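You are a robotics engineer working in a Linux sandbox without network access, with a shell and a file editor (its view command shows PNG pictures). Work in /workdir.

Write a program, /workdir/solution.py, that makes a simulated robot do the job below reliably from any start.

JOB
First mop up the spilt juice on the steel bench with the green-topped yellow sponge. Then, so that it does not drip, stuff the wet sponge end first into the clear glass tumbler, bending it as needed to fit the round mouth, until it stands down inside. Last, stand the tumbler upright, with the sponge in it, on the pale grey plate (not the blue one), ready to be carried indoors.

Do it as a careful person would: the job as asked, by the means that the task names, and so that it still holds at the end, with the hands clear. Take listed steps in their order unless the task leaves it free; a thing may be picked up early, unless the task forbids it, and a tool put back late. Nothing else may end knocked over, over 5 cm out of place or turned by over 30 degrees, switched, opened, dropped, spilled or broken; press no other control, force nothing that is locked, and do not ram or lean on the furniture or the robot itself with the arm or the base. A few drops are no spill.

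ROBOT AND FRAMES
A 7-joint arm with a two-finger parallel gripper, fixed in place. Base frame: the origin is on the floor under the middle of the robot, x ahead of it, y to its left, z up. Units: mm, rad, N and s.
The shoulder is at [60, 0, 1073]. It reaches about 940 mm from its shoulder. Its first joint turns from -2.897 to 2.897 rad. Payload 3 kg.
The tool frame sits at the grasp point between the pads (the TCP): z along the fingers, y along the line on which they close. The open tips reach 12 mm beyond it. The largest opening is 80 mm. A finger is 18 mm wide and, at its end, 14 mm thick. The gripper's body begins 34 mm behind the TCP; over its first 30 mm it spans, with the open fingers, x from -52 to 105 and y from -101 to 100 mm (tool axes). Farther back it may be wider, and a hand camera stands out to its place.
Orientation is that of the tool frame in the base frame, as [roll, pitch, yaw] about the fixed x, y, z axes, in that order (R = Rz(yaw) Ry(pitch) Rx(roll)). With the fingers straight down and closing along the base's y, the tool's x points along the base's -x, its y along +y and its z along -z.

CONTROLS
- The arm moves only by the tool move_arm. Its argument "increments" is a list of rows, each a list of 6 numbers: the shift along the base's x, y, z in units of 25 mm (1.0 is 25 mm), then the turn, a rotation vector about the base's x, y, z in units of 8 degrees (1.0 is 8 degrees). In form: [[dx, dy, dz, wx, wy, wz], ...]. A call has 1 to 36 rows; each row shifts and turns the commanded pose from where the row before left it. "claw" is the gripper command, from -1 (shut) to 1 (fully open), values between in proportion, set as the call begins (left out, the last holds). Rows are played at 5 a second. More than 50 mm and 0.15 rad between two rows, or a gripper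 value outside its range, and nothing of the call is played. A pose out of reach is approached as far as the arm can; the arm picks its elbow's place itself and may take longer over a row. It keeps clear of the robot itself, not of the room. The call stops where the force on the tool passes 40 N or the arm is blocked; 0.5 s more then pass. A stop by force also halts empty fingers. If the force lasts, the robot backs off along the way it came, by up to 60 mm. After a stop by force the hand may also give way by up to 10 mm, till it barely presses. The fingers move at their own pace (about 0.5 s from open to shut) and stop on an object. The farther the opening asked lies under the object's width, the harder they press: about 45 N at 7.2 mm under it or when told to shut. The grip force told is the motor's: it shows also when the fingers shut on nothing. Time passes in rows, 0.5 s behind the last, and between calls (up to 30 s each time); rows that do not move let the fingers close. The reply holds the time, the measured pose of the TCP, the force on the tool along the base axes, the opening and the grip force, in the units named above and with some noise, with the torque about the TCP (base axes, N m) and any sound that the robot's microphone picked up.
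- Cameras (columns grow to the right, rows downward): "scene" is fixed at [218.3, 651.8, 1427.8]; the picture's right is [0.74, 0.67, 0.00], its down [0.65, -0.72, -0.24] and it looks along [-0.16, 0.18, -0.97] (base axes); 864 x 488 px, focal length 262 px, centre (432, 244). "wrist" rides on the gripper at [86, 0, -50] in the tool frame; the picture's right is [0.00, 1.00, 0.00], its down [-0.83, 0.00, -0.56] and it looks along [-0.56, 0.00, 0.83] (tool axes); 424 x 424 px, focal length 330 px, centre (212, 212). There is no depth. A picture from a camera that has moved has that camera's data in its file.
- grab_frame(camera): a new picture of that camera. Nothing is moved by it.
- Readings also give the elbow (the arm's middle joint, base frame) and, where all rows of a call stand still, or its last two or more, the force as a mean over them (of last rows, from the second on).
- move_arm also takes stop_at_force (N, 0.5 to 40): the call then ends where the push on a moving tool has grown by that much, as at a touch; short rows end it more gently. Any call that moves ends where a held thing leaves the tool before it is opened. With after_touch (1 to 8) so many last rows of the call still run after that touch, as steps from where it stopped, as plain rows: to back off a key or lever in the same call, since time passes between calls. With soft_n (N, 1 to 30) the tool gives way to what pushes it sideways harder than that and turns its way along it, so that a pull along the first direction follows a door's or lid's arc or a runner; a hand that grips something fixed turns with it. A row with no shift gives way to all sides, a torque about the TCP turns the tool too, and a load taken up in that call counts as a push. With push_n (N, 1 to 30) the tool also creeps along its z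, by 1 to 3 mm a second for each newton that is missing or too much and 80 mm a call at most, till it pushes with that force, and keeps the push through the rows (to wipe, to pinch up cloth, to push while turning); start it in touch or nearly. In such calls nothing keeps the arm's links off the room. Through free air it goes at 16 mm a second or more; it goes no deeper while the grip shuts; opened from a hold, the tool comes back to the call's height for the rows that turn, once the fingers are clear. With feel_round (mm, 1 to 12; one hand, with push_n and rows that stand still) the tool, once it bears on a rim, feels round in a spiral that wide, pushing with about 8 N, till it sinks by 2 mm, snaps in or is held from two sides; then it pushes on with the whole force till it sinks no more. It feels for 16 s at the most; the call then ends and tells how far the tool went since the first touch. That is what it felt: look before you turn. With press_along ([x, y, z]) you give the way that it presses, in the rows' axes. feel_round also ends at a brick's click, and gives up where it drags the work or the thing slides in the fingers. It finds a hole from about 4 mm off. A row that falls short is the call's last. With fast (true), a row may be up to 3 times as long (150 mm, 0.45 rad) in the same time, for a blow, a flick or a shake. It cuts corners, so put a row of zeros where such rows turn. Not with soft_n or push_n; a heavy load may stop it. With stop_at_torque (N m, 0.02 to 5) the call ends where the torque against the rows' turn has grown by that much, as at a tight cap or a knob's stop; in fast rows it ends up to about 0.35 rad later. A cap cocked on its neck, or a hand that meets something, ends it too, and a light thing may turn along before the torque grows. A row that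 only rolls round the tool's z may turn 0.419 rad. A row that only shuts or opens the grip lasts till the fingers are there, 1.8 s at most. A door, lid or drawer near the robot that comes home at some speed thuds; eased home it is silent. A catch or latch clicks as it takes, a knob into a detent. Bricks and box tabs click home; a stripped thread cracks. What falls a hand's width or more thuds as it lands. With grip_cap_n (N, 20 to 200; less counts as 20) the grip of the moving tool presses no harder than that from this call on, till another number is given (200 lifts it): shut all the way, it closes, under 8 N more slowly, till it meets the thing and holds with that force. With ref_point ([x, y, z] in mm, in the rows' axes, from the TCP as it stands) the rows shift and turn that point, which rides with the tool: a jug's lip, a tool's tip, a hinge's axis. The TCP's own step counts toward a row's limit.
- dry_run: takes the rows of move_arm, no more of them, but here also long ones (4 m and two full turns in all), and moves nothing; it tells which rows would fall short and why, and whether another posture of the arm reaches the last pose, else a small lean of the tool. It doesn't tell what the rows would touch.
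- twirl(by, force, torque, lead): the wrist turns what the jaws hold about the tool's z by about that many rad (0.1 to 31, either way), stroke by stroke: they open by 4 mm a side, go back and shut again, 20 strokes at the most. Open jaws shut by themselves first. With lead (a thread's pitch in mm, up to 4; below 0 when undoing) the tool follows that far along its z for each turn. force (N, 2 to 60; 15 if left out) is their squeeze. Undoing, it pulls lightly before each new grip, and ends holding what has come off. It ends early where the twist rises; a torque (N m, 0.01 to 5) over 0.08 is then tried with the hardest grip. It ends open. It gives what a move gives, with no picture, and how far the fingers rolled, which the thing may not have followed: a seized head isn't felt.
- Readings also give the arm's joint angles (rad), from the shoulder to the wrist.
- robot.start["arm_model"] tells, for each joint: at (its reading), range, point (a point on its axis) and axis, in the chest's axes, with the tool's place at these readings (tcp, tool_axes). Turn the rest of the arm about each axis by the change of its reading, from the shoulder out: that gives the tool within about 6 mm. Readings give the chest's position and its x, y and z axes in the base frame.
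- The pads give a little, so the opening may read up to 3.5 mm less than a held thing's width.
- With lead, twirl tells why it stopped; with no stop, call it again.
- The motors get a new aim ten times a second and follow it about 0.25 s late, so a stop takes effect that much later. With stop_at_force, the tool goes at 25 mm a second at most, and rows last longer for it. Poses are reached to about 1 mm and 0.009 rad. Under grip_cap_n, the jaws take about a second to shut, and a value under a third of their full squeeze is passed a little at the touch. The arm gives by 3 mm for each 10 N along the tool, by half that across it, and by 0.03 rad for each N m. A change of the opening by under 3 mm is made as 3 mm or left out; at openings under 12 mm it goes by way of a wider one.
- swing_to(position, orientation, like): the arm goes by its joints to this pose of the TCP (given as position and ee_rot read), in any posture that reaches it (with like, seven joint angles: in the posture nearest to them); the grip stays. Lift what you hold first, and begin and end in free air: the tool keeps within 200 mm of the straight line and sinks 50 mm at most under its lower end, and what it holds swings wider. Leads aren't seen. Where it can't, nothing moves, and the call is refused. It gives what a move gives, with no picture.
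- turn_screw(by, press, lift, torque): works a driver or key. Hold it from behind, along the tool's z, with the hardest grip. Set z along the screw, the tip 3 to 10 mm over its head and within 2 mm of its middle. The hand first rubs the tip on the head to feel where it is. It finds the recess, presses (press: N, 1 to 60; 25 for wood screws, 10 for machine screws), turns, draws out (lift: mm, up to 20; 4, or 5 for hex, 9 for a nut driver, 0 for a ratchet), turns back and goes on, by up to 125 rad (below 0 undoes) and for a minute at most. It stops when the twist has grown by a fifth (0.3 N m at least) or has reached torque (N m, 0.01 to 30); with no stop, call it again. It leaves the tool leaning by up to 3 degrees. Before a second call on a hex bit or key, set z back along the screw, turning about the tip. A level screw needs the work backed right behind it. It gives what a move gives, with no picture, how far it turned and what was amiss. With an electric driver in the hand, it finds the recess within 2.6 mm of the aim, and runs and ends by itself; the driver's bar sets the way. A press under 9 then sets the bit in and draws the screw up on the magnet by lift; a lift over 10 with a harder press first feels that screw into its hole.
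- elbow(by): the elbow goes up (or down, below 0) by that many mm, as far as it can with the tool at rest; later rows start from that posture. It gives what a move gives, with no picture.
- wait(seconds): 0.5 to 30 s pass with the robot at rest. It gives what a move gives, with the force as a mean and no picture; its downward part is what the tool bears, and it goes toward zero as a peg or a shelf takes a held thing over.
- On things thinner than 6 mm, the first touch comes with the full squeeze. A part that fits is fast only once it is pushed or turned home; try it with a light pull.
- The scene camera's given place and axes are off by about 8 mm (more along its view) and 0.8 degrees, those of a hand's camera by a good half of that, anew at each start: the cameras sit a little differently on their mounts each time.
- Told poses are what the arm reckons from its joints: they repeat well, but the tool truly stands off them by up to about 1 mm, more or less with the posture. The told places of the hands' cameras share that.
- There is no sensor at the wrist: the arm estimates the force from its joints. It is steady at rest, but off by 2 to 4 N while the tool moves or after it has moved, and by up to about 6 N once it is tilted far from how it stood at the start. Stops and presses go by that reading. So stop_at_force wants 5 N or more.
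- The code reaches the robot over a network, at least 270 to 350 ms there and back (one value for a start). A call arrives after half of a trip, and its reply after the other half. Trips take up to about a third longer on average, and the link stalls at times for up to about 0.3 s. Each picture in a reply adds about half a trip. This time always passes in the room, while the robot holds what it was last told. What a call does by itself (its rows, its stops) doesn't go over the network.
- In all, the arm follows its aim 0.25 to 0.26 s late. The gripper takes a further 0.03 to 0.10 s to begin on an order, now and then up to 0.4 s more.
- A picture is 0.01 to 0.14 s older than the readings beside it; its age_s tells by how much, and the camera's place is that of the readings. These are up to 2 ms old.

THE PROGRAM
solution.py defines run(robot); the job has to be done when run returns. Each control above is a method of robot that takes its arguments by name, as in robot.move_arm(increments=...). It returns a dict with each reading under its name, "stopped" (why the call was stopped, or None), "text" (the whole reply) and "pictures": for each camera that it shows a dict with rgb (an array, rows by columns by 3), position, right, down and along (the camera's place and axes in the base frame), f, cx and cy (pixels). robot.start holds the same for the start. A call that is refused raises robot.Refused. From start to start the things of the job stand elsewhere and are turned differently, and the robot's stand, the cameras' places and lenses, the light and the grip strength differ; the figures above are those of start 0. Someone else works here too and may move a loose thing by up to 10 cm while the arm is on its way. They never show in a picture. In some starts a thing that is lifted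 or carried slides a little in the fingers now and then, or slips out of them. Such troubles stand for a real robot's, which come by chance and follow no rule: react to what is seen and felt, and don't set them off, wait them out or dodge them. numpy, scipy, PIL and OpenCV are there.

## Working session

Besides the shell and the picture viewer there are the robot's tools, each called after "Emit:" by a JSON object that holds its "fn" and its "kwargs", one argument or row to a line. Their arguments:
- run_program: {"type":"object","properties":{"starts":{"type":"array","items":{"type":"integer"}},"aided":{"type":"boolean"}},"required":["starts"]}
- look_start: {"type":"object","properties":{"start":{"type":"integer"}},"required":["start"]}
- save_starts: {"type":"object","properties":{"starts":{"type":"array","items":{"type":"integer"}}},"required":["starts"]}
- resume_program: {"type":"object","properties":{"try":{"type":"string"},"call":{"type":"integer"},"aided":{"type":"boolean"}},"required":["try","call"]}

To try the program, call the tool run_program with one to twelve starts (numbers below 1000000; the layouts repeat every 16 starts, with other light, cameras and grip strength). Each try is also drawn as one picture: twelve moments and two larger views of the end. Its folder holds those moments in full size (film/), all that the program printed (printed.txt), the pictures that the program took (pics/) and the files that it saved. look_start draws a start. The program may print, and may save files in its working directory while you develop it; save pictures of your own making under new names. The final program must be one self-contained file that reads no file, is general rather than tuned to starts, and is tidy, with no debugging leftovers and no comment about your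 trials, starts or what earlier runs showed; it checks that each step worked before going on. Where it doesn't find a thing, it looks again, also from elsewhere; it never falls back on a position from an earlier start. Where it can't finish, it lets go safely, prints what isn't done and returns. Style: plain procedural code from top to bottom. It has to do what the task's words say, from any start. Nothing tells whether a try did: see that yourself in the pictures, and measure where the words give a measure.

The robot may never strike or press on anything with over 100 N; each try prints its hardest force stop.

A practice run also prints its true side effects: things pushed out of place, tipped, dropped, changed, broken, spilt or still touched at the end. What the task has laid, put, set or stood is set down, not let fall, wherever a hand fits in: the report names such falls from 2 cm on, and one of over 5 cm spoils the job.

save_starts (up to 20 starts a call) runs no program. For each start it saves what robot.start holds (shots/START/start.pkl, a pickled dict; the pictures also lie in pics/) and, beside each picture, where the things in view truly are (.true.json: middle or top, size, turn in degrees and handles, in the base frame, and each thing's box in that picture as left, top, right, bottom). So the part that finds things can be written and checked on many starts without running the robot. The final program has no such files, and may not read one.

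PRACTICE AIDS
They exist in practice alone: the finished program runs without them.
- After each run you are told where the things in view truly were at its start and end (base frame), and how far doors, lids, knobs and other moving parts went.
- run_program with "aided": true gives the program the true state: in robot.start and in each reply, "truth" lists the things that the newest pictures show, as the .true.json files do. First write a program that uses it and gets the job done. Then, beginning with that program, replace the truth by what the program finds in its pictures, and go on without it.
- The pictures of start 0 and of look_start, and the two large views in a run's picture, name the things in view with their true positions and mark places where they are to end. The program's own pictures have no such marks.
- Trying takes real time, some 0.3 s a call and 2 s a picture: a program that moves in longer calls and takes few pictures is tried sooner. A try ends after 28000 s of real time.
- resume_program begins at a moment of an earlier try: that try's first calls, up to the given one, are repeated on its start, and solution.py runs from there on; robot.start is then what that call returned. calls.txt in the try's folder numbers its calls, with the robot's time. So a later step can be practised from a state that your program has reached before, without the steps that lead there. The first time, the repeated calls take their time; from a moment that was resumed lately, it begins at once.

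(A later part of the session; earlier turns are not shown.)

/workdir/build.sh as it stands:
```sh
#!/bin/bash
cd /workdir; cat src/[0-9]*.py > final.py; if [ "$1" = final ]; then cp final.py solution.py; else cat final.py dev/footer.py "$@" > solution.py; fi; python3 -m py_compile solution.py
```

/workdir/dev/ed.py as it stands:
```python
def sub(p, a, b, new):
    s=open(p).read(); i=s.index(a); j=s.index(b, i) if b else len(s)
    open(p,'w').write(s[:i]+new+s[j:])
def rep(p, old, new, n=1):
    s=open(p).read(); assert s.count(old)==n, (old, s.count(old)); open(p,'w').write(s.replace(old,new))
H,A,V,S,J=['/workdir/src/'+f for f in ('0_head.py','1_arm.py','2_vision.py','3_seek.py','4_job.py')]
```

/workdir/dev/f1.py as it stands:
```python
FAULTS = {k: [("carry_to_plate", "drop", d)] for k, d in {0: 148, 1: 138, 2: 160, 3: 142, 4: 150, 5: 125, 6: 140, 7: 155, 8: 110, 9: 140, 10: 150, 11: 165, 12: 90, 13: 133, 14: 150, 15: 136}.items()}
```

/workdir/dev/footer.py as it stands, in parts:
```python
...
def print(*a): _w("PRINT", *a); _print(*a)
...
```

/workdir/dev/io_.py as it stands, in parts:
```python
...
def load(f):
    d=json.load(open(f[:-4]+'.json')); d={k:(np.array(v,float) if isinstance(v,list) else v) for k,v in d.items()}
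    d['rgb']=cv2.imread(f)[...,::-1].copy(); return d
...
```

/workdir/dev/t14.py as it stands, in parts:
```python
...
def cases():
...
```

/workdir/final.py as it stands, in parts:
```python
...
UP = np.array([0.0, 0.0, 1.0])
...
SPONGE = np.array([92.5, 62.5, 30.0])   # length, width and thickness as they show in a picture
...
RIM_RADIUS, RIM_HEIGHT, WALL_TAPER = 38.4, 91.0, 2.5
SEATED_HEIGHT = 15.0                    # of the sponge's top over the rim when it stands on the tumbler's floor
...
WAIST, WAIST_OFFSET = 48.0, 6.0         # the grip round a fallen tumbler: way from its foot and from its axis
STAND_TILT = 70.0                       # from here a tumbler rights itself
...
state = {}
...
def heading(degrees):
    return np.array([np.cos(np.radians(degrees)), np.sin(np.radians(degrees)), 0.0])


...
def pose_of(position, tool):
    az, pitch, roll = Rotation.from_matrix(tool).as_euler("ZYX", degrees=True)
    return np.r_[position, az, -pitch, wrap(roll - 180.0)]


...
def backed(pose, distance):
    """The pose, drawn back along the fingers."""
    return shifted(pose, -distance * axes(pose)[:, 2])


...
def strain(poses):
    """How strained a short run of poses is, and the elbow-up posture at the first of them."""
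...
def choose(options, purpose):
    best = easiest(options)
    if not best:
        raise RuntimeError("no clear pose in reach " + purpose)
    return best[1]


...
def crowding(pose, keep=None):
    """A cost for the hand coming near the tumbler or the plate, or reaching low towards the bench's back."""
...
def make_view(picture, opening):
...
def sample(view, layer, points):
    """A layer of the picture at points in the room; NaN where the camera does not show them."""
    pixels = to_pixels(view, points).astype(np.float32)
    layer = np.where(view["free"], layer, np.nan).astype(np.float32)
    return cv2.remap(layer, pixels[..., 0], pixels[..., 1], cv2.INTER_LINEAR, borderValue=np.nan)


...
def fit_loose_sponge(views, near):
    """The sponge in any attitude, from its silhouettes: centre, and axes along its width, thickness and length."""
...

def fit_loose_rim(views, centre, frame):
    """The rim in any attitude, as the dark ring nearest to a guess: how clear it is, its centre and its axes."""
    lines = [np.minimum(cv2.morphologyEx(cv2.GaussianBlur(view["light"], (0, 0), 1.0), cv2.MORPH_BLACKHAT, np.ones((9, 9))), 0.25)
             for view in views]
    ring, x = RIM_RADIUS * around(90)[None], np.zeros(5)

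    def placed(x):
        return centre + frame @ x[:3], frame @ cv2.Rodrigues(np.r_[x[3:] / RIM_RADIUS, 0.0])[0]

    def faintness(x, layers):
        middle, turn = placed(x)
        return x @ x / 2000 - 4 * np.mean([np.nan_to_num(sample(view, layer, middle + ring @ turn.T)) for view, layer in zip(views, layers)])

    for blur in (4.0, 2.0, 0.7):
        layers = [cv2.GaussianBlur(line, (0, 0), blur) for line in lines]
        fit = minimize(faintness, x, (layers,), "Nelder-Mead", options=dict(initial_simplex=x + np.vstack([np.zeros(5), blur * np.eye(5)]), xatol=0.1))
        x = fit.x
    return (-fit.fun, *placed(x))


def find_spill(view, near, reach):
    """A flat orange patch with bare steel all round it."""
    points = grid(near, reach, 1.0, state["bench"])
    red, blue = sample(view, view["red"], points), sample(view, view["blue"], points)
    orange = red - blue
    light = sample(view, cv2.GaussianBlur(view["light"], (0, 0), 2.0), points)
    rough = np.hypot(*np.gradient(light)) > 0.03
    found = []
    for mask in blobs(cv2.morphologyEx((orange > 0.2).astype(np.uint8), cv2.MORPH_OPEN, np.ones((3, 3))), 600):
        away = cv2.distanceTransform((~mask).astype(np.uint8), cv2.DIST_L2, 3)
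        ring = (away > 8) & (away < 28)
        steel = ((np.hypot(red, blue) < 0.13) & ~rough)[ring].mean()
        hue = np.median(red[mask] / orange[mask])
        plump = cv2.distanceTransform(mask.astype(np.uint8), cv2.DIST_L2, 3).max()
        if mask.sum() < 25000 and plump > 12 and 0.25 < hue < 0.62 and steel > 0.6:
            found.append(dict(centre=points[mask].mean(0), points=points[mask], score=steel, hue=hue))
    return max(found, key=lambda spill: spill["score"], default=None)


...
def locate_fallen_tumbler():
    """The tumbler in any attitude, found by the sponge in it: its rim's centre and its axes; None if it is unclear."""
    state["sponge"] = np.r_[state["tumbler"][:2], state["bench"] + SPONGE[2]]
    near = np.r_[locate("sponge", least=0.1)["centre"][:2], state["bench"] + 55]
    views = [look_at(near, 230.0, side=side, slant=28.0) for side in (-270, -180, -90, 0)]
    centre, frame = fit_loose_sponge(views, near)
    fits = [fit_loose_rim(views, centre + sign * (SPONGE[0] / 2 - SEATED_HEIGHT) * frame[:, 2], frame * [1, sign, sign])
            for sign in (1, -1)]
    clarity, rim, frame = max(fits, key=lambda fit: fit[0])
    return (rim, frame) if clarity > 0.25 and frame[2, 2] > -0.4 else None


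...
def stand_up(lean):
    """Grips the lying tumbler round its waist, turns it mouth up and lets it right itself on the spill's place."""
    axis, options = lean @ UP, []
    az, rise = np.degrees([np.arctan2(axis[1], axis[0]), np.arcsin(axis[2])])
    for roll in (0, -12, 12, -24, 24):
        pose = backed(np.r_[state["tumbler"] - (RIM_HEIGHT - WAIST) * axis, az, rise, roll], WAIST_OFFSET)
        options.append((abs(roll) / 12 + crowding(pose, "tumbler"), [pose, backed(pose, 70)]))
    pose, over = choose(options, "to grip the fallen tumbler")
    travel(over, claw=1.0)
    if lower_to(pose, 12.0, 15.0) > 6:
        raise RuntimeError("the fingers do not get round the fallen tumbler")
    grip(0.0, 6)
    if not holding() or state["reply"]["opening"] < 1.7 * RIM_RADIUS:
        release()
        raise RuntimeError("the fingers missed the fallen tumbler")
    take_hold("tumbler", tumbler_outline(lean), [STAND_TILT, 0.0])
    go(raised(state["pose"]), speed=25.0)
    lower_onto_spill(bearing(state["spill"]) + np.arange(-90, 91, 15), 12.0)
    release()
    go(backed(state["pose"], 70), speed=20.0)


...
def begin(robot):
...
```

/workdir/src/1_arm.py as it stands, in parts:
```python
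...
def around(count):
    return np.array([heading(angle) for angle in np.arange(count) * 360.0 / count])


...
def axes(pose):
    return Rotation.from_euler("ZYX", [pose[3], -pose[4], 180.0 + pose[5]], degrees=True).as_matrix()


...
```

View /workdir/runs/022_start92/film.png

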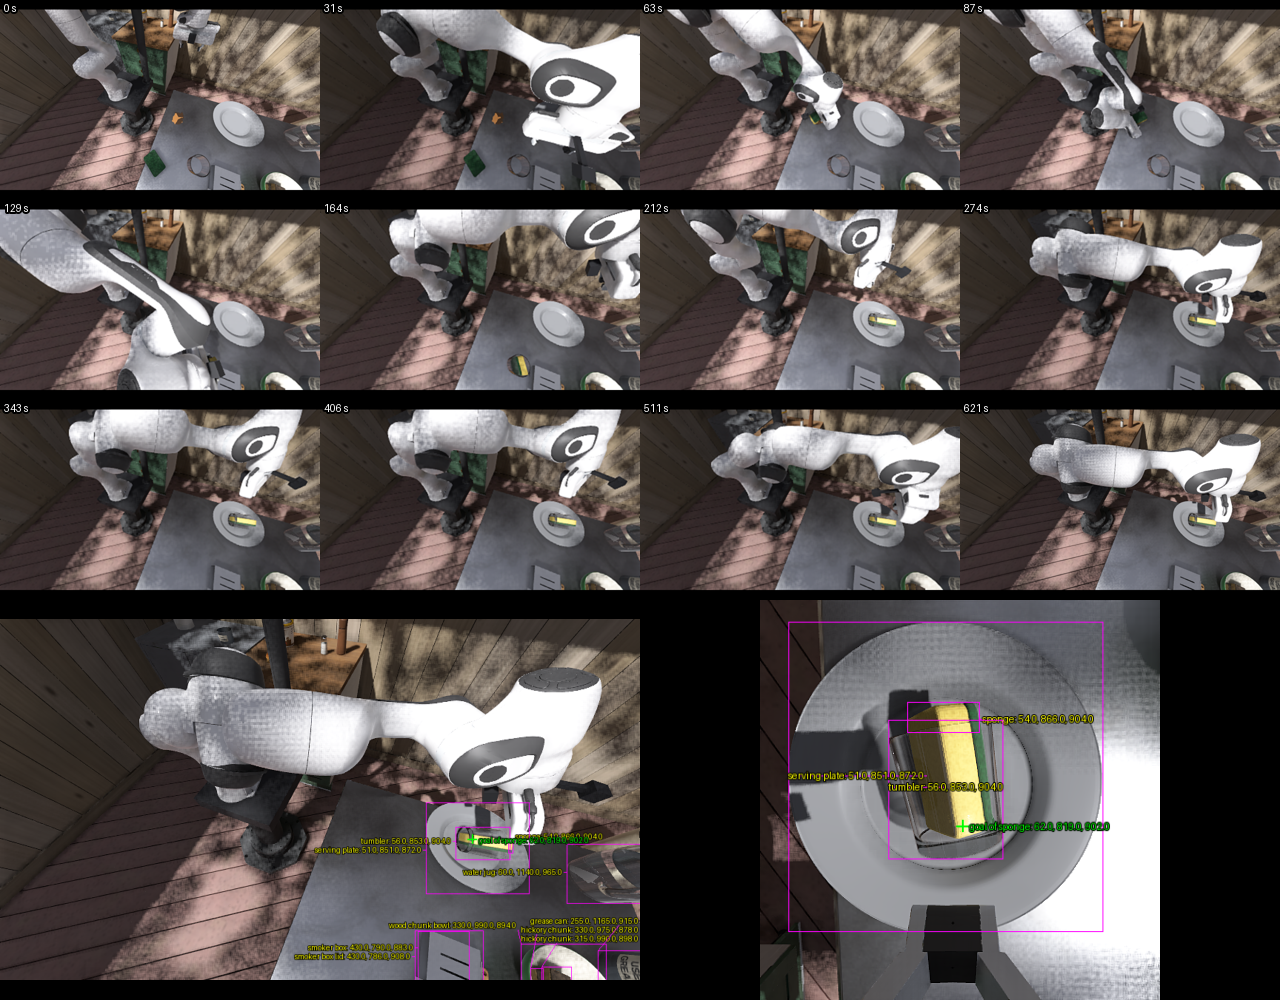

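```bash
cd /workdir && cat dev/t15.py; grep -n -B8 -A8 "force on the tool pass" runs/022_start93/log.txt | cut -c1-230
```

```text
import sys; sys.path.insert(0,'/workdir/dev')
from t14 import *
M=[]
for r,ids in cases():
    if len(sys.argv)>1 and r not in sys.argv[1:]: continue
    M.append(test(r,ids)[20:290])
if len(sys.argv)>1: cv2.imwrite('/workdir/pics/m.png',cv2.resize(np.vstack(M),None,fx=.75,fy=.75,interpolation=cv2.INTER_AREA))
124-= sponge_in_tumbler view#23 {top:[282.8, 488.6, 968.3], across:116.10}
125-> take_tumbler t=158.0 
126- c65 move_arm n=14 t=162.5 [299.5, 451.6, 999.7] az26 tl0 F [0.1, 0.3, -0.4] op 16.3 gf 0.0 q [0.7, -0.0, 0.3, 2.3, 0.1, 0.8, -2.6]   
127- c66 look #24 spo[283.0, 487.0, 920.0] tum[283.0, 487.0, 906.0] ser[30.0, 750.0, 872.0]
128- = ring_clarity view#24 0.92
129- c67 move_arm n=19 t=168.0 [299.8, 451.1, 936.5] az26 tl-0 F [1.4, 0.1, 3.4] op 15.9 gf 0.1 q [0.7, 0.1, 0.3, 2.4, 0.0, 0.7, -2.5]   
130- = lower_to  1.51
131- c68 move_arm n=3 t=169.5 [299.5, 453.4, 934.5] az26 tl-0 F [0.7, -0.7, 3.9] op 16.3 gf 0.0 q [0.7, 0.1, 0.3, 2.4, 0.0, 0.7, -2.5]   
132: c69 move_arm n=6 t=170.8 [299.5, 454.4, 934.5] az26 tl0 F [0.4, 1.0, 1.2] op 3.3 gf 2.0 q [0.7, 0.1, 0.3, 2.4, 0.0, 0.7, -2.5] stopped in row 1: the force on the tool passed its limit at 40 N (the readings are from after the 
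133- c70 move_arm n=6 t=173.2 [299.3, 454.5, 934.8] az26 tl0 F [-0.2, 1.5, 1.1] op 3.3 gf 24.9 q [0.7, 0.1, 0.3, 2.4, 0.0, 0.7, -2.5]   
134-= take_tumbler  (296.10, 1, 0)
135-> carry_to_plate t=173.2 
136- c71 move_arm n=11 t=176.3 [299.3, 452.7, 976.0] az26 tl0 F [0.1, 0.1, -3.3] op 3.3 gf 24.8 q [0.7, 0.0, 0.4, 2.3, 0.0, 0.8, -2.6]   
137- c72 move_arm n=20 t=181.2 [63.1, 585.5, 992.3] az2 tl-0 F [0.6, -0.4, -3.0] op 3.3 gf 25.0 q [1.0, 0.2, 0.6, 2.1, -0.1, 0.9, -1.5]   
138- FAULT drop tumbler
139- c73 move_arm n=5 t=183.3 [63.1, 585.3, 993.0] az2 tl-0 F [-0.1, 1.1, 2.0] op 12.2 gf 0.0 q [1.0, 0.2, 0.6, 2.1, -0.1, 0.9, -1.5]   
140- c74 move_arm n=1 t=184.4 [63.5, 585.0, 1017.5] az2 tl-0 F [-0.2, 0.6, 0.7] op 12.2 gf 0.0 q [1.0, 0.2, 0.6, 2.0, -0.1, 0.9, -1.5]   
```

```bash
cd /workdir && cat dev/t14.py; grep -l "force on the tool pass" runs/*/log.txt | head -30; grep -h "force on the tool pass" runs/*/log.txt | cut -c1-170 | tail -12
```

```text
import sys,re,glob; sys.path.insert(0,'/workdir/dev')
from t13 import *
def cases():
    for d in sorted(glob.glob('/workdir/runs/0[12]*_*')):
        if int(d.split('/')[-1][:3])<19: continue
        try: L=open(d+'/log.txt').read().split('\n')
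        except IOError: continue
        n=0
        for i,l in enumerate(L):
            if '= fit_loose_sponge' in l and n<2:
                k=int(re.search(r'#(\d+)',[x for x in L[:i] if ' look #' in x][-1]).group(1)); n+=1
                yield d.split('/')[-1],list(range(k-3,k+1))
def show(run,ids):
    V=pickle.load(open('/workdir/runs/%s/views.pkl'%run,'rb')); state.update(V[ids[0]]['state'])
    views=[make_view(V[i]['cam'],V[i]['opening']) for i in ids]; ims=[]
    for v in views:
        im=v['rgb'][...,::-1].copy(); g,y=sponge_colours(v)
        m=cv2.morphologyEx(cv2.morphologyEx((g|y).astype(np.uint8),cv2.MORPH_OPEN,np.ones((3,3))),cv2.MORPH_CLOSE,np.ones((9,9)))
        cv2.drawContours(im,cv2.findContours(m,cv2.RETR_EXTERNAL,cv2.CHAIN_APPROX_NONE)[0],-1,(0,0,255),1)
        ims.append(im[30:310,60:364])
    return np.hstack(ims)
if __name__=='__main__':
    C=list(cases()); seen=set(); M=[]
    for r,ids in C:
        if r in sys.argv[1:] and r not in seen: seen.add(r); M.append(show(r,ids))
    cv2.imwrite('/workdir/pics/m.png',np.vstack(M))
runs/022_start93/log.txt
 c69 move_arm n=6 t=170.8 [299.5, 454.4, 934.5] az26 tl0 F [0.4, 1.0, 1.2] op 3.3 gf 2.0 q [0.7, 0.1, 0.3, 2.4, 0.0, 0.7, -2.5] stopped in row 1: the force on the tool pa
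```

```bash
cd /workdir && ls runs/022_start93; grep -n "^ *\(6[6-9]\|70\)\b" runs/022_start93/calls.txt | cut -c1-600; cat dev/t13.py; for r in runs/02[0-2]*/log.txt; do grep -B1 "= take_tumbler" $r | head -1 | sed -E 's/ q \[.*//' | cut -c1-110; done
```

```text
calls.txt
film
film.png
log.txt
pics
printed.txt
solution.py
views.pkl
66:66 163.0 s grab_frame
67:67 168.0 s move_arm
68:68 169.5 s move_arm
69:69 170.8 s move_arm
70:70 173.2 s move_arm
import sys,pickle,time,numpy as np,cv2
sys.path.insert(0,'/workdir')
import final as F
from final import *
np.set_printoptions(precision=2,suppress=True)
def test(run,ids=None,after=0,draw=None):
    V=pickle.load(open('/workdir/runs/%s/views.pkl'%run,'rb'))
    if ids is None:
        ids=[];seen=[]
        for i in range(after,len(V)):
            t=V[i]['truth'].get('sponge')
            if not t: continue
            state.update(V[i]['state']); v=make_view(V[i]['cam'],V[i]['opening'])
            p=to_pixels(v,np.array(t['centre']))
            if 70<p[0]<350 and 70<p[1]<235 and all(np.linalg.norm(v['origin']-s)>60 for s in seen): ids.append(i); seen.append(v['origin'])
        ids=ids[:3]
    state.update(V[ids[0]]['state'])
    views=[make_view(V[i]['cam'],V[i]['opening']) for i in ids]
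    T=V[ids[0]]['truth']; near=np.array(T['sponge']['centre'])+[10,-8,-15]
    t0=time.time()
    c,R=fit_loose_sponge(views,near)
    res=[]
    for s in (1,-1):
        fr=R*[1,s,s]
        res.append(fit_loose_rim(views,c+fr[:,2]*(SPONGE[0]/2-SEATED_HEIGHT),fr))
    sc,m,fr=max(res,key=lambda r:r[0])
    print(run,ids,'sponge err',c-T['sponge']['centre'],'scores',np.array([r[0] for r in res]),'centre err',m-45*fr[:,2]-T['tumbler']['centre'],'tilt %.1f/%s (sponge %.1f)'%(np.degrees(np.arccos(fr[2,2])),T['tumbler'].get('tilt'),np.degrees(np.arccos(abs(R[2,2])))),'%.1fs'%(time.time()-t0))
    ims=[]
    for v in views:
        im=v['rgb'][...,::-1].copy()
        for (s_,m_,f_),col in zip(res,((0,0,255),(255,0,0))):
            for p in to_pixels(v,m_+RIM_RADIUS*around(30)@f_.T): cv2.circle(im,tuple(np.round(p).astype(int)),1,col,-1)
        ims.append(im[:300])
    return np.hstack(ims+[ims[0]*0]*(3-len(ims)))
if __name__=='__main__':
    M=[test('014_start48',after=33),test('014_start49',after=37),test('014_start54',after=37),test('014_start55',after=33)]
    cv2.imwrite('/workdir/pics/m.png',np.vstack(M))
 c69 move_arm n=6 t=163.6 [297.1, 485.9, 934.9] az26 tl-0 F [0.4, -1.2, 4.8] op 3.3 gf 33.8
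 c69 move_arm n=6 t=191.9 [369.6, 586.3, 935.4] az-156 tl-0 F [0.1, -1.7, 4.2] op 3.8 gf 34.5
 c71 move_arm n=6 t=174.1 [362.5, 633.5, 935.3] az-147 tl-0 F [-0.8, -1.0, 4.1] op 3.5 gf 22.5
 c69 move_arm n=6 t=175.2 [392.5, 574.9, 935.3] az-143 tl-0 F [0.5, 0.5, 4.4] op 3.2 gf 21.6
 c70 move_arm n=6 t=178.6 [474.5, 496.3, 937.5] az17 tl12 F [4.3, -0.3, 2.4] op 4.1 gf 27.5
 c69 move_arm n=6 t=179.4 [328.1, 696.7, 939.0] az-148 tl-22 F [0.6, 1.2, 6.4] op 5.3 gf 27.6
 c69 move_arm n=6 t=168.8 [299.2, 454.6, 936.1] az-154 tl-0 F [0.5, -1.5, 5.9] op 3.2 gf 42.4
 c69 move_arm n=6 t=172.5 [342.9, 696.9, 938.9] az-151 tl-22 F [-0.1, 0.2, 8.1] op 4.1 gf 31.0
 c70 move_arm n=6 t=164.6 [347.9, 577.0, 934.5] az-146 tl-0 F [1.1, -0.6, 3.3] op 4.6 gf 31.4
 c70 move_arm n=6 t=173.8 [303.8, 405.7, 935.8] az-148 tl-0 F [0.3, -1.6, 4.6] op 3.2 gf 40.2
 c69 move_arm n=6 t=182.0 [398.7, 648.2, 935.4] az-145 tl-0 F [-1.4, 0.3, 1.9] op 3.2 gf 23.7
 c69 move_arm n=6 t=181.2 [371.8, 587.2, 934.6] az26 tl-0 F [2.6, -1.1, 1.7] op 4.2 gf 23.0
 c72 move_arm n=6 t=185.8 [330.6, 696.9, 937.2] az-152 tl-22 F [0.1, 1.0, 5.0] op 4.9 gf 31.8
 c70 move_arm n=6 t=173.2 [299.3, 454.5, 934.8] az26 tl0 F [-0.2, 1.5, 1.1] op 3.3 gf 24.9
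 c70 move_arm n=6 t=178.4 [377.4, 629.8, 939.3] az-154 tl-22 F [0.2, 0.9, 2.8] op 4.4 gf 31.2
 c70 move_arm n=6 t=164.2 [347.2, 576.2, 934.8] az32 tl-0 F [-1.0, -1.0, 3.7] op 4.8 gf 36.0
```

```bash
cd /workdir && cat > dev/t16.py <<'EOF'
import sys; sys.path.insert(0,'/workdir/dev')
from t14 import *
from multiprocessing import Pool
def one(case):
    run,ids=case
    V=pickle.load(open('/workdir/runs/%s/views.pkl'%run,'rb')); state.update(V[ids[0]]['state'])
    views=[make_view(V[i]['cam'],V[i]['opening']) for i in ids]
    T=V[ids[0]]['truth']; near=np.array(T['sponge']['centre'])+[10,-8,-15]
    c,R=fit_loose_sponge(views,near)
    true=np.array(T['sponge']['centre'],float)-T['tumbler']['centre']
    if R[:,2]@true<0: R=R*[1,-1,-1]
    out=[]
    lines=[cv2.GaussianBlur(np.minimum(cv2.morphologyEx(cv2.GaussianBlur(view["light"], (0, 0), 1.0), cv2.MORPH_BLACKHAT, np.ones((9, 9))), 0.25),(0,0),1.0) for view in views]
    for s in (1,-1):
        fr=R*[1,s,s]
        sc,m,f=fit_loose_rim(views,c+fr[:,2]*(SPONGE[0]/2-SEATED_HEIGHT),fr)
        prof=[]
        for depth in (82,86,91):
            for r in (32,35):
                ring=(m-depth*f[:,2]+r*around(90)@f.T)[None]
                prof.append(4*np.mean([np.nan_to_num(sample(v,l,ring)) for v,l in zip(views,lines)]))
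        out.append((sc,np.array(prof)))
    return '%s tilt %s  rim %.2f/%.2f  foot %s / %s'%(run,T['tumbler'].get('tilt'),out[0][0],out[1][0],out[0][1],out[1][1])
if __name__=='__main__':
    with Pool(4) as p:
        for l in p.map(one,list(cases())): print(l)
EOF
nproc; time python3 dev/t16.py
```

```text
2
019_start64 tilt 0  rim 0.80/0.26  foot [0.24 0.3  0.27 0.28 0.31 0.26] / [0.19 0.18 0.16 0.15 0.14 0.13]
019_start65 tilt 18  rim 0.84/0.28  foot [0.25 0.31 0.32 0.32 0.35 0.24] / [0.2  0.19 0.17 0.16 0.15 0.14]
019_start66 tilt 87  rim 0.42/0.18  foot [0.34 0.32 0.29 0.27 0.34 0.23] / [0.2  0.19 0.18 0.18 0.17 0.16]
019_start67 tilt 15  rim 0.66/0.22  foot [0.22 0.29 0.33 0.3  0.32 0.16] / [0.17 0.17 0.16 0.17 0.14 0.14]
019_start68 tilt 8  rim 0.65/0.28  foot [0.24 0.38 0.3  0.36 0.35 0.31] / [0.17 0.17 0.14 0.14 0.12 0.12]
019_start69 tilt 87  rim 0.44/0.22  foot [0.21 0.21 0.18 0.18 0.16 0.18] / [0.21 0.22 0.16 0.15 0.12 0.13]
019_start70 tilt 8  rim 0.80/0.24  foot [0.21 0.31 0.26 0.31 0.34 0.27] / [0.22 0.18 0.18 0.15 0.13 0.11]
020_start71 tilt 87  rim 0.33/0.16  foot [0.22 0.23 0.23 0.18 0.19 0.2 ] / [0.23 0.21 0.19 0.2  0.21 0.21]
020_start72 tilt 8  rim 0.68/0.23  foot [0.14 0.24 0.19 0.25 0.25 0.19] / [0.17 0.18 0.15 0.13 0.11 0.1 ]
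020_start73 tilt 87  rim 0.39/0.18  foot [0.24 0.23 0.25 0.27 0.31 0.21] / [0.25 0.22 0.19 0.16 0.2  0.18]
020_start74 tilt 87  rim 0.38/0.19  foot [0.24 0.26 0.18 0.19 0.18 0.17] / [0.15 0.12 0.1  0.09 0.09 0.08]
020_start75 tilt 24  rim 0.74/0.34  foot [0.24 0.46 0.33 0.49 0.42 0.44] / [0.23 0.18 0.21 0.17 0.18 0.16]
020_start75 tilt 15  rim 0.66/0.30  foot [0.3  0.42 0.4  0.44 0.4  0.26] / [0.19 0.22 0.17 0.18 0.14 0.16]
020_start76 tilt 87  rim 0.31/0.30  foot [0.33 0.26 0.31 0.36 0.38 0.2 ] / [0.2  0.21 0.16 0.16 0.12 0.13]
020_start76 tilt 87  rim 0.31/0.30  foot [0.33 0.25 0.31 0.37 0.36 0.19] / [0.22 0.21 0.16 0.16 0.13 0.12]
020_start77 tilt 0  rim 0.77/0.30  foot [0.23 0.38 0.28 0.4  0.37 0.33] / [0.19 0.16 0.15 0.14 0.11 0.12]
020_start77 tilt 0  rim 0.75/0.30  foot [0.24 0.37 0.27 0.39 0.34 0.36] / [0.17 0.15 0.15 0.13 0.12 0.12]
020_start78 tilt 87  rim 0.47/0.20  foot [0.31 0.28 0.29 0.28 0.31 0.2 ] / [0.17 0.16 0.14 0.15 0.13 0.13]
020_start78 tilt 87  rim 0.45/0.19  foot [0.32 0.27 0.25 0.27 0.33 0.22] / [0.19 0.18 0.16 0.16 0.13 0.13]
020_start79 tilt 87  rim 0.36/0.17  foot [0.22 0.21 0.25 0.25 0.31 0.23] / [0.14 0.14 0.15 0.14 0.15 0.16]
020_start80 tilt 87  rim 0.50/0.19  foot [0.25 0.23 0.26 0.22 0.27 0.23] / [0.15 0.15 0.13 0.12 0.1  0.11]
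022_start85 tilt 8  rim 0.81/0.22  foot [0.22 0.29 0.27 0.28 0.32 0.23] / [0.14 0.14 0.11 0.15 0.11 0.12]
022_start88 tilt 8  rim 0.83/0.30  foot [0.26 0.4  0.32 0.4  0.4  0.37] / [0.23 0.2  0.17 0.15 0.12 0.13]
022_start92 tilt 87  rim 0.30/0.40  foot [0.42 0.39 0.29 0.36 0.46 0.37] / [0.15 0.16 0.18 0.18 0.15 0.14]
022_start92 tilt 87  rim 0.31/0.41  foot [0.32 0.34 0.35 0.42 0.36 0.41] / [0.18 0.16 0.2  0.21 0.16 0.15]
022_start93 tilt 8  rim 0.71/0.28  foot [0.27 0.37 0.32 0.38 0.4  0.33] / [0.22 0.24 0.18 0.16 0.13 0.13]
022_start94 tilt 87  rim 0.56/0.24  foot [0.32 0.32 0.32 0.29 0.3  0.2 ] / [0.27 0.24 0.22 0.2  0.18 0.17]
022_start95 tilt 87  rim 0.30/0.14  foot [0.19 0.18 0.26 0.23 0.24 0.15] / [0.11 0.12 0.14 0.16 0.19 0.2 ]
real	0m14.446s
user	0m24.949s
sys	0m1.403s
```

```bash
cd /workdir && cat > /tmp/e.py <<'EOF'
import sys; sys.path.insert(0,'/workdir/dev')
from ed import *
sub(V, "def fit_loose_rim(", "\n\ndef find_spill", '''def fit_loose_rim(views, centre, frame):
    """The rim in any attitude, as the dark ring nearest to a guess: how clear it and the foot are, its centre and its axes."""
    lines = [np.minimum(cv2.morphologyEx(cv2.GaussianBlur(view["light"], (0, 0), 1.0), cv2.MORPH_BLACKHAT, np.ones((9, 9))), 0.25)
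             for view in views]
    rim, x = RIM_RADIUS * around(90)[None], np.zeros(5)

    def placed(x):
        return centre + frame @ x[:3], frame @ cv2.Rodrigues(np.r_[x[3:] / RIM_RADIUS, 0.0])[0]

    def darkness(x, ring):
        middle, turn = placed(x)
        return 4 * np.mean([np.nan_to_num(sample(view, layer, middle + ring @ turn.T)) for view, layer in zip(views, layers)])

    for blur in (4.0, 2.0, 0.7):
        layers = [cv2.GaussianBlur(line, (0, 0), blur) for line in lines]
        fit = minimize(lambda x: x @ x / 2000 - darkness(x, rim), x, method="Nelder-Mead",
                       options=dict(initial_simplex=x + np.vstack([np.zeros(5), blur * np.eye(5)]), xatol=0.1))
        x = fit.x
    foot = max(darkness(x, 0.88 * rim - depth * UP) for depth in RIM_HEIGHT - np.array([0.0, 4.0, 8.0]))
    return (foot - fit.fun, *placed(x))
''')
rep(S, "clarity > 0.25", "clarity > 0.42")
EOF
python3 /tmp/e.py && ./build.sh dev/fault.py dev/f1.py && python3 dev/t15.py | cut -c1-200
```

```text
019_start64 [31, 32, 33, 34] sponge err [ 1.46 -0.17  1.72] scores [1.13 0.43] centre err [ 0.1  -0.49  1.51] tilt 0.1/0 (sponge 2.5) 0.7s
019_start65 [28, 29, 30, 31] sponge err [2.09 0.03 1.39] scores [1.21 0.47] centre err [0.68 0.28 0.84] tilt 17.7/18 (sponge 19.7) 0.6s
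019_start66 [105, 106, 107, 108] sponge err [0.39 0.07 0.57] scores [0.76 0.37] centre err [ 1.06 -0.84  0.36] tilt 86.9/87 (sponge 88.1) 0.6s
019_start67 [39, 40, 41, 42] sponge err [ 2.84 -0.65  4.62] scores [0.38 1.02] centre err [0.36 0.59 1.73] tilt 14.9/15 (sponge 17.3) 0.7s
019_start68 [28, 29, 30, 31] sponge err [ 0.65 -0.45  1.93] scores [0.44 1.01] centre err [-0.67  0.02  0.99] tilt 6.9/8 (sponge 9.0) 0.6s
019_start69 [29, 30, 31, 32] sponge err [-0.21  0.06 -1.19] scores [0.63 0.43] centre err [1.14 1.66 2.08] tilt 89.2/87 (sponge 87.9) 0.6s
019_start70 [28, 29, 30, 31] sponge err [ 1.7  -0.17  1.09] scores [1.11 0.42] centre err [0.21 0.8  0.17] tilt 7.4/8 (sponge 10.2) 0.6s
020_start71 [28, 29, 30, 31] sponge err [-0.82  1.15  1.6 ] scores [0.38 0.59] centre err [1.23 2.42 3.29] tilt 90.5/87 (sponge 87.8) 0.6s
020_start72 [28, 29, 30, 31] sponge err [0.49 0.04 1.19] scores [0.93 0.41] centre err [-0.    0.76  0.04] tilt 7.0/8 (sponge 9.9) 0.7s
020_start73 [28, 29, 30, 31] sponge err [-0.3  -0.34 -1.3 ] scores [0.68 0.4 ] centre err [ 0.1  -0.33  1.06] tilt 88.5/87 (sponge 88.5) 0.6s
020_start74 [28, 29, 30, 31] sponge err [0.76 0.14 0.29] scores [0.31 0.62] centre err [ 3.96  2.54 -1.36] tilt 88.8/87 (sponge 89.8) 0.6s
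020_start75 [27, 28, 29, 30] sponge err [0.13 1.22 1.84] scores [1.23 0.53] centre err [ 0.3  -0.48  0.46] tilt 22.8/24 (sponge 23.3) 0.7s
020_start75 [38, 39, 40, 41] sponge err [0.37 0.08 0.64] scores [1.13 0.5 ] centre err [-0.21 -0.97  1.04] tilt 14.9/15 (sponge 17.2) 0.6s
020_start76 [29, 30, 31, 32] sponge err [ 0.9  -0.35 -0.67] scores [0.7  0.52] centre err [ 0.27 -0.68  2.9 ] tilt 90.5/87 (sponge 85.3) 0.7s
020_start76 [58, 59, 60, 61] sponge err [ 0.98 -0.55 -0.28] scores [0.7  0.51] centre err [ 0.4  -0.65  3.21] tilt 90.3/87 (sponge 85.2) 0.7s
020_start77 [28, 29, 30, 31] sponge err [0.26 2.27 1.4 ] scores [1.19 0.47] centre err [-0.17 -0.28  1.28] tilt 0.4/0 (sponge 1.9) 0.6s
020_start77 [57, 58, 59, 60] sponge err [0.34 2.28 1.46] scores [1.16 0.44] centre err [ 0.16 -0.52  1.24] tilt 0.8/0 (sponge 1.7) 0.6s
020_start78 [28, 29, 30, 31] sponge err [-0.14  0.24 -0.14] scores [0.35 0.77] centre err [ 1.21 -0.64  0.88] tilt 87.9/87 (sponge 88.0) 0.6s
020_start78 [56, 57, 58, 59] sponge err [-0.3   0.39 -0.49] scores [0.36 0.75] centre err [ 0.65 -0.81  0.17] tilt 87.4/87 (sponge 87.1) 0.7s
020_start79 [28, 29, 30, 31] sponge err [ 0.23 -0.15  1.52] scores [0.33 0.64] centre err [-0.42 -1.56  0.68] tilt 86.2/87 (sponge 87.4) 0.6s
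020_start80 [28, 29, 30, 31] sponge err [-0.43 -0.23  0.86] scores [0.32 0.76] centre err [-0.24  1.6   3.08] tilt 91.8/87 (sponge 88.1) 0.7s
022_start85 [28, 29, 30, 31] sponge err [1.71 0.22 1.79] scores [1.14 0.36] centre err [0.55 0.79 0.65] tilt 8.1/8 (sponge 11.9) 0.6s
022_start88 [28, 29, 30, 31] sponge err [ 1.24 -0.33  1.7 ] scores [1.25 0.52] centre err [-0.23  1.02  1.13] tilt 7.0/8 (sponge 9.5) 0.6s
022_start92 [29, 30, 31, 32] sponge err [ 1.89 -0.5  -2.96] scores [0.75 0.57] centre err [-0.27  0.7   1.11] tilt 88.2/87 (sponge 81.6) 0.7s
022_start92 [36, 37, 38, 39] sponge err [ 1.84 -0.44 -3.21] scores [0.71 0.59] centre err [-0.5   1.6  -1.64] tilt 79.6/87 (sponge 81.4) 0.8s
022_start93 [28, 29, 30, 31] sponge err [0.95 0.03 2.04] scores [1.11 0.5 ] centre err [-0.97  0.01  0.68] tilt 7.6/8 (sponge 10.8) 0.7s
022_start94 [28, 29, 30, 31] sponge err [ 0.03 -0.02  0.67] scores [0.89 0.47] centre err [-0.16  0.59  3.34] tilt 89.9/87 (sponge 87.9) 0.7s
022_start95 [28, 29, 30, 31] sponge err [ 0.33 -0.43  1.2 ] scores [0.54 0.34] centre err [-0.95 -2.03  0.67] tilt 86.3/87 (sponge 86.0) 0.7s
```

```bash
cd /workdir && cat > /tmp/t.py <<'EOF'
import sys,pickle; sys.path.insert(0,'/workdir'); sys.path.insert(0,'/workdir/dev')
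from final import *
import glob
st=pickle.load(open(sorted(glob.glob('/workdir/shots/12/start.pkl')+glob.glob('/workdir/shots/0/start.pkl'))[-1],'rb'))
class R: start=st
begin(R)
print(state['arm']['point'][0])
for y in (800,853,880):
  for az in (-90,-45,0,45,90,135,180):
    print(y,az,[ (e,[round(strain([p,backed(p,70)])[0],1) for r in (0,-12,12,-24,24) for p in [backed(np.r_[56,y,904,az,3+e,r],6)]]) for e in (0,-20,10)])
EOF
python3 /tmp/t.py | sed 's/np.float64//g'
```

```text
[5.9800e+01 1.0000e-01 1.0729e+03]
800 -90 [(0, [(1.0), (1.0), (1.0), (1.0), (1.0)]), (-20, [0.0, 0.0, 0.0, 0.0, 0.0]), (10, [(1.1), (1.1), (1.1), (1.1), (1.1)])]
800 -45 [(0, [(1.0), (1.1), 0.0, (1.2), 0.0]), (-20, [0.0, 0.5, 0.0, (1.1), 0.6]), (10, [(1.1), (1.2), (1.0), (1.3), 0.0])]
800 0 [(0, [(1.0), (1.1), 0.0, (1.3), 0.3]), (-20, [(1.0), (1.1), 0.0, (1.3), 0.2]), (10, [(1.0), (1.1), 0.0, (1.3), 0.2])]
800 45 [(0, [0.5, (1.1), 0.0, (1.2), 0.0]), (-20, [(1.1), (1.2), (1.0), (1.3), 0.2]), (10, [0.0, (1.0), 0.0, (1.1), 0.4])]
800 90 [(0, [0.4, 0.4, 0.4, 0.6, 0.6]), (-20, [(1.2), (1.2), (1.2), (1.2), (1.2)]), (10, [0.0, 0.0, 0.2, 0.0, 0.7])]
800 135 [(0, [(1.2), (1.1), (1.2), 0.9, (1.3)]), (-20, [(1.3), (1.2), (1.3), (1.0), (1.4)]), (10, [(1.1), (1.1), (1.1), 0.9, (1.2)])]
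800 180 [(0, [(1.0), 0.0, (1.1), 0.3, (1.3)]), (-20, [(1.0), 0.2, (1.1), 0.6, (1.3)]), (10, [(1.0), 0.0, (1.1), 0.2, (1.3)])]
853 -90 [(0, [(1.2), (1.2), (1.2), (1.2), (1.2)]), (-20, [0.4, 0.5, 0.5, 0.7, 0.7]), (10, [(1.3), (1.3), (1.3), (1.3), (1.3)])]
853 -45 [(0, [(1.2), (1.3), (1.1), (1.4), 0.8]), (-20, [(1.0), (1.1), 0.1, (1.2), 0.2]), (10, [(1.3), (1.4), (1.2), (1.4), (1.1)])]
853 0 [(0, [(1.1), (1.3), (1.0), (1.4), 0.0]), (-20, [(1.2), (1.3), (1.0), (1.4), 0.0]), (10, [(1.1), (1.3), (1.0), (1.4), 0.0])]
853 45 [(0, [(1.1), (1.2), (1.0), (1.3), 0.3]), (-20, [(1.3), (1.4), (1.2), (1.5), (1.1)]), (10, [(1.0), (1.1), 0.4, (1.3), 0.0])]
853 90 [(0, [(1.1), (1.1), (1.1), (1.1), (1.1)]), (-20, [(1.3), (1.3), (1.3), (1.3), (1.3)]), (10, [1.0, (1.0), (1.0), (1.0), (1.0)])]
853 135 [(0, [(1.3), (1.2), (1.3), (1.0), (1.4)]), (-20, [(1.4), (1.3), (1.4), (1.2), (1.5)]), (10, [(1.2), (1.2), (1.2), (1.0), (1.3)])]
853 180 [(0, [(1.1), (1.0), (1.3), 0.0, (1.4)]), (-20, [(1.2), (1.0), (1.3), 0.3, (1.4)]), (10, [(1.1), (1.0), (1.3), 0.0, (1.4)])]
880 -90 [(0, [(1.3), (1.3), (1.3), (1.3), (1.3)]), (-20, [(1.0), (1.1), (1.1), (1.1), (1.1)]), (10, [(1.4), (1.4), (1.4), (1.4), (1.4)])]
880 -45 [(0, [(1.3), (1.3), (1.2), (1.5), (1.1)]), (-20, [(1.1), (1.2), (1.0), (1.3), 0.3]), (10, [(1.3), (1.4), (1.2), (1.5), (1.2)])]
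880 0 [(0, [(1.2), (1.4), (1.1), (1.5), 0.6]), (-20, [(1.2), (1.4), (1.1), (1.5), 0.7]), (10, [(1.2), (1.4), (1.1), (1.5), 0.7])]
880 45 [(0, [(1.2), (1.3), (1.1), (1.4), (1.0)]), (-20, [(1.4), (1.5), (1.3), (1.6), (1.2)]), (10, [(1.1), (1.2), (1.0), (1.3), 0.5])]
880 90 [(0, [(1.2), (1.2), (1.2), (1.2), (1.2)]), (-20, [(1.4), (1.4), (1.4), (1.4), (1.4)]), (10, [(1.1), (1.1), (1.1), (1.1), (1.1)])]
880 135 [(0, [(1.3), (1.2), (1.4), (1.2), (1.5)]), (-20, [(1.4), (1.3), (1.5), (1.2), (1.6)]), (10, [(1.3), (1.2), (1.3), (1.1), (1.4)])]
880 180 [(0, [(1.2), (1.1), (1.4), 0.6, (1.5)]), (-20, [(1.2), (1.1), (1.4), 0.7, (1.5)]), (10, [(1.2), (1.1), (1.4), 0.6, (1.5)])]
```

```bash
cd /workdir && cat > /tmp/e.py <<'EOF'
import sys; sys.path.insert(0,'/workdir/dev')
from ed import *
rep(J, '''    for roll in (0, -12, 12, -24, 24):
        pose = backed(np.r_[state["tumbler"] - (RIM_HEIGHT - WAIST) * axis, az, rise, roll], WAIST_OFFSET)
        options.append((abs(roll) / 12 + crowding(pose, "tumbler"), [pose, backed(pose, 70)]))
    pose, over = choose(options, "to grip the fallen tumbler")
''', '''    for roll, tilt in itertools.product((0, -12, 12, -24, 24), (0, -12, -24, 10, 20)):
        tool = axes([0, 0, 0, az, rise, roll]) @ axes([0, 0, 0, 0, -tilt, 180])
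        pose = backed(pose_of(state["tumbler"] - (RIM_HEIGHT - WAIST) * axis, tool), WAIST_OFFSET)
        options.append((abs(roll) / 12 + max(tilt / 5, -tilt / 15) + crowding(pose, "tumbler"), [pose, backed(pose, 70)]))
    pose, over = choose(options, "to grip the fallen tumbler")
    tilt = np.degrees(np.arcsin(axes(pose)[:, 2] @ axis))
''')
rep(J, "[STAND_TILT, 0.0])", "[min(STAND_TILT + tilt, 80.0), 0.0])")
EOF
python3 /tmp/e.py && ./build.sh dev/fault.py dev/f1.py && cat > /tmp/t.py <<'EOF'
import sys; sys.path.insert(0,'/workdir')
from final import *
for az,rise,roll,tilt in ((30,3,0,20),(100,3,12,-24),(-50,10,-24,10)):
    tool = axes([0, 0, 0, az, rise, roll]) @ axes([0, 0, 0, 0, -tilt, 180])
    axis=heading(az)*np.cos(np.radians(rise))+UP*np.sin(np.radians(rise))
    print(pose_of(np.zeros(3),tool).round(1), np.degrees(np.arcsin(tool[:,2]@axis)), tool[:,1]@axis)
EOF
python3 /tmp/t.py; cat > dev/f2.py <<'EOF'
FAULTS = {k: [("carry_to_plate", "drop", d)] for k, d in {0: 80, 1: 60, 2: 95, 3: 85, 4: 70, 5: 100, 6: 50, 7: 90, 8: 85, 9: 40, 10: 100, 11: 75, 12: 90, 13: 65, 14: 85, 15: 95}.items()}
EOF
./build.sh dev/fault.py dev/f2.py
```

```text
[ 0.  0.  0. 30. 23.  0.] 19.999999999999996 -1.2651552028582193e-16
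[  0.    0.    0.  105.2 -20.5  12.8] -24.0 1.3789251023152402e-16
[  0.    0.    0.  -45.7  19.1 -25.1] 9.999999999999991 -1.5482232781795063e-16
```

Emit:
{"fn": "run_program", "kwargs": {
  "starts": [92,83,94,88,89,84],
  "aided": true
}}

```text
start 92: the program ran to its end; ended at 324 s after 123 calls; force stops 0; side effects: none; picture: runs/023_start92/film.png
truly, at the start (base frame, mm): sponge middle [405.0, 483.0, 876.0]; glass top [348.0, 664.0, 872.0], turned 173.0 degrees; tumbler middle [348.0, 664.0, 906.0], turned 173.0 degrees; serving plate middle [51.0, 851.0, 872.0], turned -178.0 degrees
truly, at the end (base frame, mm): sponge middle [52.0, 853.0, 926.0]; glass top [53.0, 852.0, 878.0], turned 17.0 degrees; tumbler middle [53.0, 852.0, 912.0], turned 17.0 degrees; serving plate middle [51.0, 851.0, 872.0], turned -178.0 degrees; water jug middle [60.0, 1140.0, 965.0], turned -40.0 degrees; hickory chunk middle [315.0, 990.0, 898.0], turned 90.0 degrees
truly, parts that move: smoker box lid turns from 0 (shut) to 110 (open) degrees: -0 at the start, -0 to -0 on the way, -0 at the end; left bench drawer slides from 0 (shut) to 380 (open) mm: 0 at the start, 0 to 0 on the way, 0 at the end
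Setback: the tumbler slipped out of the fingers
Done: the juice is mopped up and the tumbler stands on the grey plate with the sponge in it.

start 83: the program ran to its end; ended at 270 s after 105 calls; force stops 0; side effects: none; picture: runs/023_start83/film.png
truly, at the start (base frame, mm): sponge middle [314.0, 533.0, 876.0]; glass top [428.0, 614.0, 872.0], turned 179.0 degrees; tumbler middle [428.0, 614.0, 906.0], turned 179.0 degrees; serving plate middle [77.0, 857.0, 872.0], turned 85.0 degrees
truly, at the end (base frame, mm): sponge middle [77.0, 860.0, 926.0]; tumbler middle [77.0, 859.0, 912.0], turned 108.0 degrees; serving plate middle [77.0, 857.0, 872.0], turned 85.0 degrees; smoker box lid middle [430.0, 786.0, 908.0], turned to -0.0 degrees (shut 0.0, open 110.0)
truly, parts that move: smoker box lid turns from 0 (shut) to 110 (open) degrees: -0 at the start, -0 to -0 on the way, -0 at the end; left bench drawer slides from 0 (shut) to 380 (open) mm: 0 at the start, 0 to 0 on the way, 0 at the end
Setback: the tumbler slipped out of the fingers
Done: the juice is mopped up and the tumbler stands on the grey plate with the sponge in it.

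start 94: the program ran to its end; ended at 324 s after 122 calls; force stops 0; side effects: none; picture: runs/023_start94/film.png
truly, at the start (base frame, mm): sponge middle [399.0, 517.0, 876.0]; glass top [360.0, 663.0, 872.0], turned 28.0 degrees; tumbler middle [360.0, 663.0, 906.0], turned 28.0 degrees; serving plate middle [39.0, 851.0, 872.0], turned -7.0 degrees
truly, at the end (base frame, mm): sponge middle [41.0, 856.0, 926.0]; tumbler middle [40.0, 856.0, 912.0], turned -42.0 degrees; serving plate middle [39.0, 851.0, 872.0], turned -7.0 degrees; smoker box lid middle [380.0, 786.0, 908.0], turned to -0.0 degrees (shut 0.0, open 110.0); smoker box middle [380.0, 790.0, 883.0], turned 0.0 degrees
truly, parts that move: smoker box lid turns from 0 (shut) to 110 (open) degrees: -0 at the start, -0 to -0 on the way, -0 at the end
Setback: the tumbler slipped out of the fingers
Done: the juice is mopped up and the tumbler stands on the grey plate with the sponge in it.

start 88: the program ran to its end; ended at 576 s after 235 calls; force stops 0; side effects: tumbler was let fall 4 cm into its place; picture: runs/023_start88/film.png
truly, at the start (base frame, mm): sponge middle [685.0, 610.0, 876.0]; glass top [355.0, 621.0, 872.0], turned 174.0 degrees; tumbler middle [355.0, 621.0, 906.0], turned 174.0 degrees; serving plate middle [76.0, 821.0, 872.0], turned 169.0 degrees
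truly, at the end (base frame, mm): sponge middle [82.0, 760.0, 933.0]; tumbler middle [83.0, 755.0, 921.0], turned 145.0 degrees; serving plate middle [76.0, 821.0, 872.0], turned 169.0 degrees; wood chunk bowl middle [330.0, 990.0, 894.0], turned 0.0 degrees; smoker box lid middle [430.0, 786.0, 908.0], turned to -0.0 degrees (shut 0.0, open 110.0); smoker box middle [430.0, 790.0, 883.0], turned 0.0 degrees; water jug middle [60.0, 1140.0, 965.0], turned -40.0 degrees; pastry brush middle [450.0, 872.0, 866.0], turned 0.0 degrees
truly, parts that move: smoker box lid turns from 0 (shut) to 110 (open) degrees: -0 at the start, -0 to -0 on the way, -0 at the end; left bench drawer slides from 0 (shut) to 380 (open) mm: 0 at the start, 0 to 0 on the way, 0 at the end
Setback: the tumbler slipped out of the fingers
Setback: the arm did not get there: out of reach
Setback: the arm did not get there: out of reach
Setback: the arm did not get there: out of reach
Setback: the arm did not get there: out of reach
Setback: the arm did not get there: out of reach
Setback: the arm did not get there: out of reach
Setback: the arm did not get there: out of reach
Setback: the arm did not get there: out of reach
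Setback: the arm did not get there: out of reach
Setback: the arm did not get there: out of reach
Setback: the arm did not get there: out of reach
Setback: the arm did not get there: out of reach
Setback: the arm did not get there: out of reach
Not done: standing the tumbler on the grey plate.

start 89: the program ran to its end; ended at 285 s after 109 calls; force stops 0; side effects: none; picture: runs/023_start89/film.png
truly, at the start (base frame, mm): sponge middle [392.0, 533.0, 876.0]; glass top [343.0, 665.0, 872.0], turned -148.0 degrees; tumbler middle [343.0, 665.0, 906.0], turned -148.0 degrees; serving plate middle [102.0, 757.0, 872.0], turned -91.0 degrees
truly, at the end (base frame, mm): sponge middle [100.0, 758.0, 925.0]; tumbler middle [100.0, 758.0, 912.0], turned 175.0 degrees; serving plate middle [102.0, 757.0, 872.0], turned -91.0 degrees
truly, parts that move: smoker box lid turns from 0 (shut) to 110 (open) degrees: -0 at the start, -0 to -0 on the way, -0 at the end; left bench drawer slides from 0 (shut) to 380 (open) mm: 0 at the start, 0 to 0 on the way, 0 at the end
Setback: the tumbler slipped out of the fingers
Done: the juice is mopped up and the tumbler stands on the grey plate with the sponge in it.

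start 84: the program ran to its end; ended at 255 s after 106 calls; force stops 0; side effects: none; picture: runs/023_start84/film.png
truly, at the start (base frame, mm): sponge middle [423.0, 507.0, 876.0]; glass top [298.0, 565.0, 872.0], turned 67.0 degrees; tumbler middle [298.0, 565.0, 906.0], turned 67.0 degrees; serving plate middle [60.0, 731.0, 872.0], turned 4.0 degrees
truly, at the end (base frame, mm): sponge middle [59.0, 734.0, 925.0]; glass top [59.0, 732.0, 878.0], turned 32.0 degrees; tumbler middle [59.0, 732.0, 912.0], turned 32.0 degrees; serving plate middle [60.0, 731.0, 872.0], turned 4.0 degrees
truly, parts that move: smoker box lid turns from 0 (shut) to 110 (open) degrees: -0 at the start, -0 to -0 on the way, -0 at the end
Setback: the tumbler slipped out of the fingers
Done: the juice is mopped up and the tumbler stands on the grey plate with the sponge in it.
```

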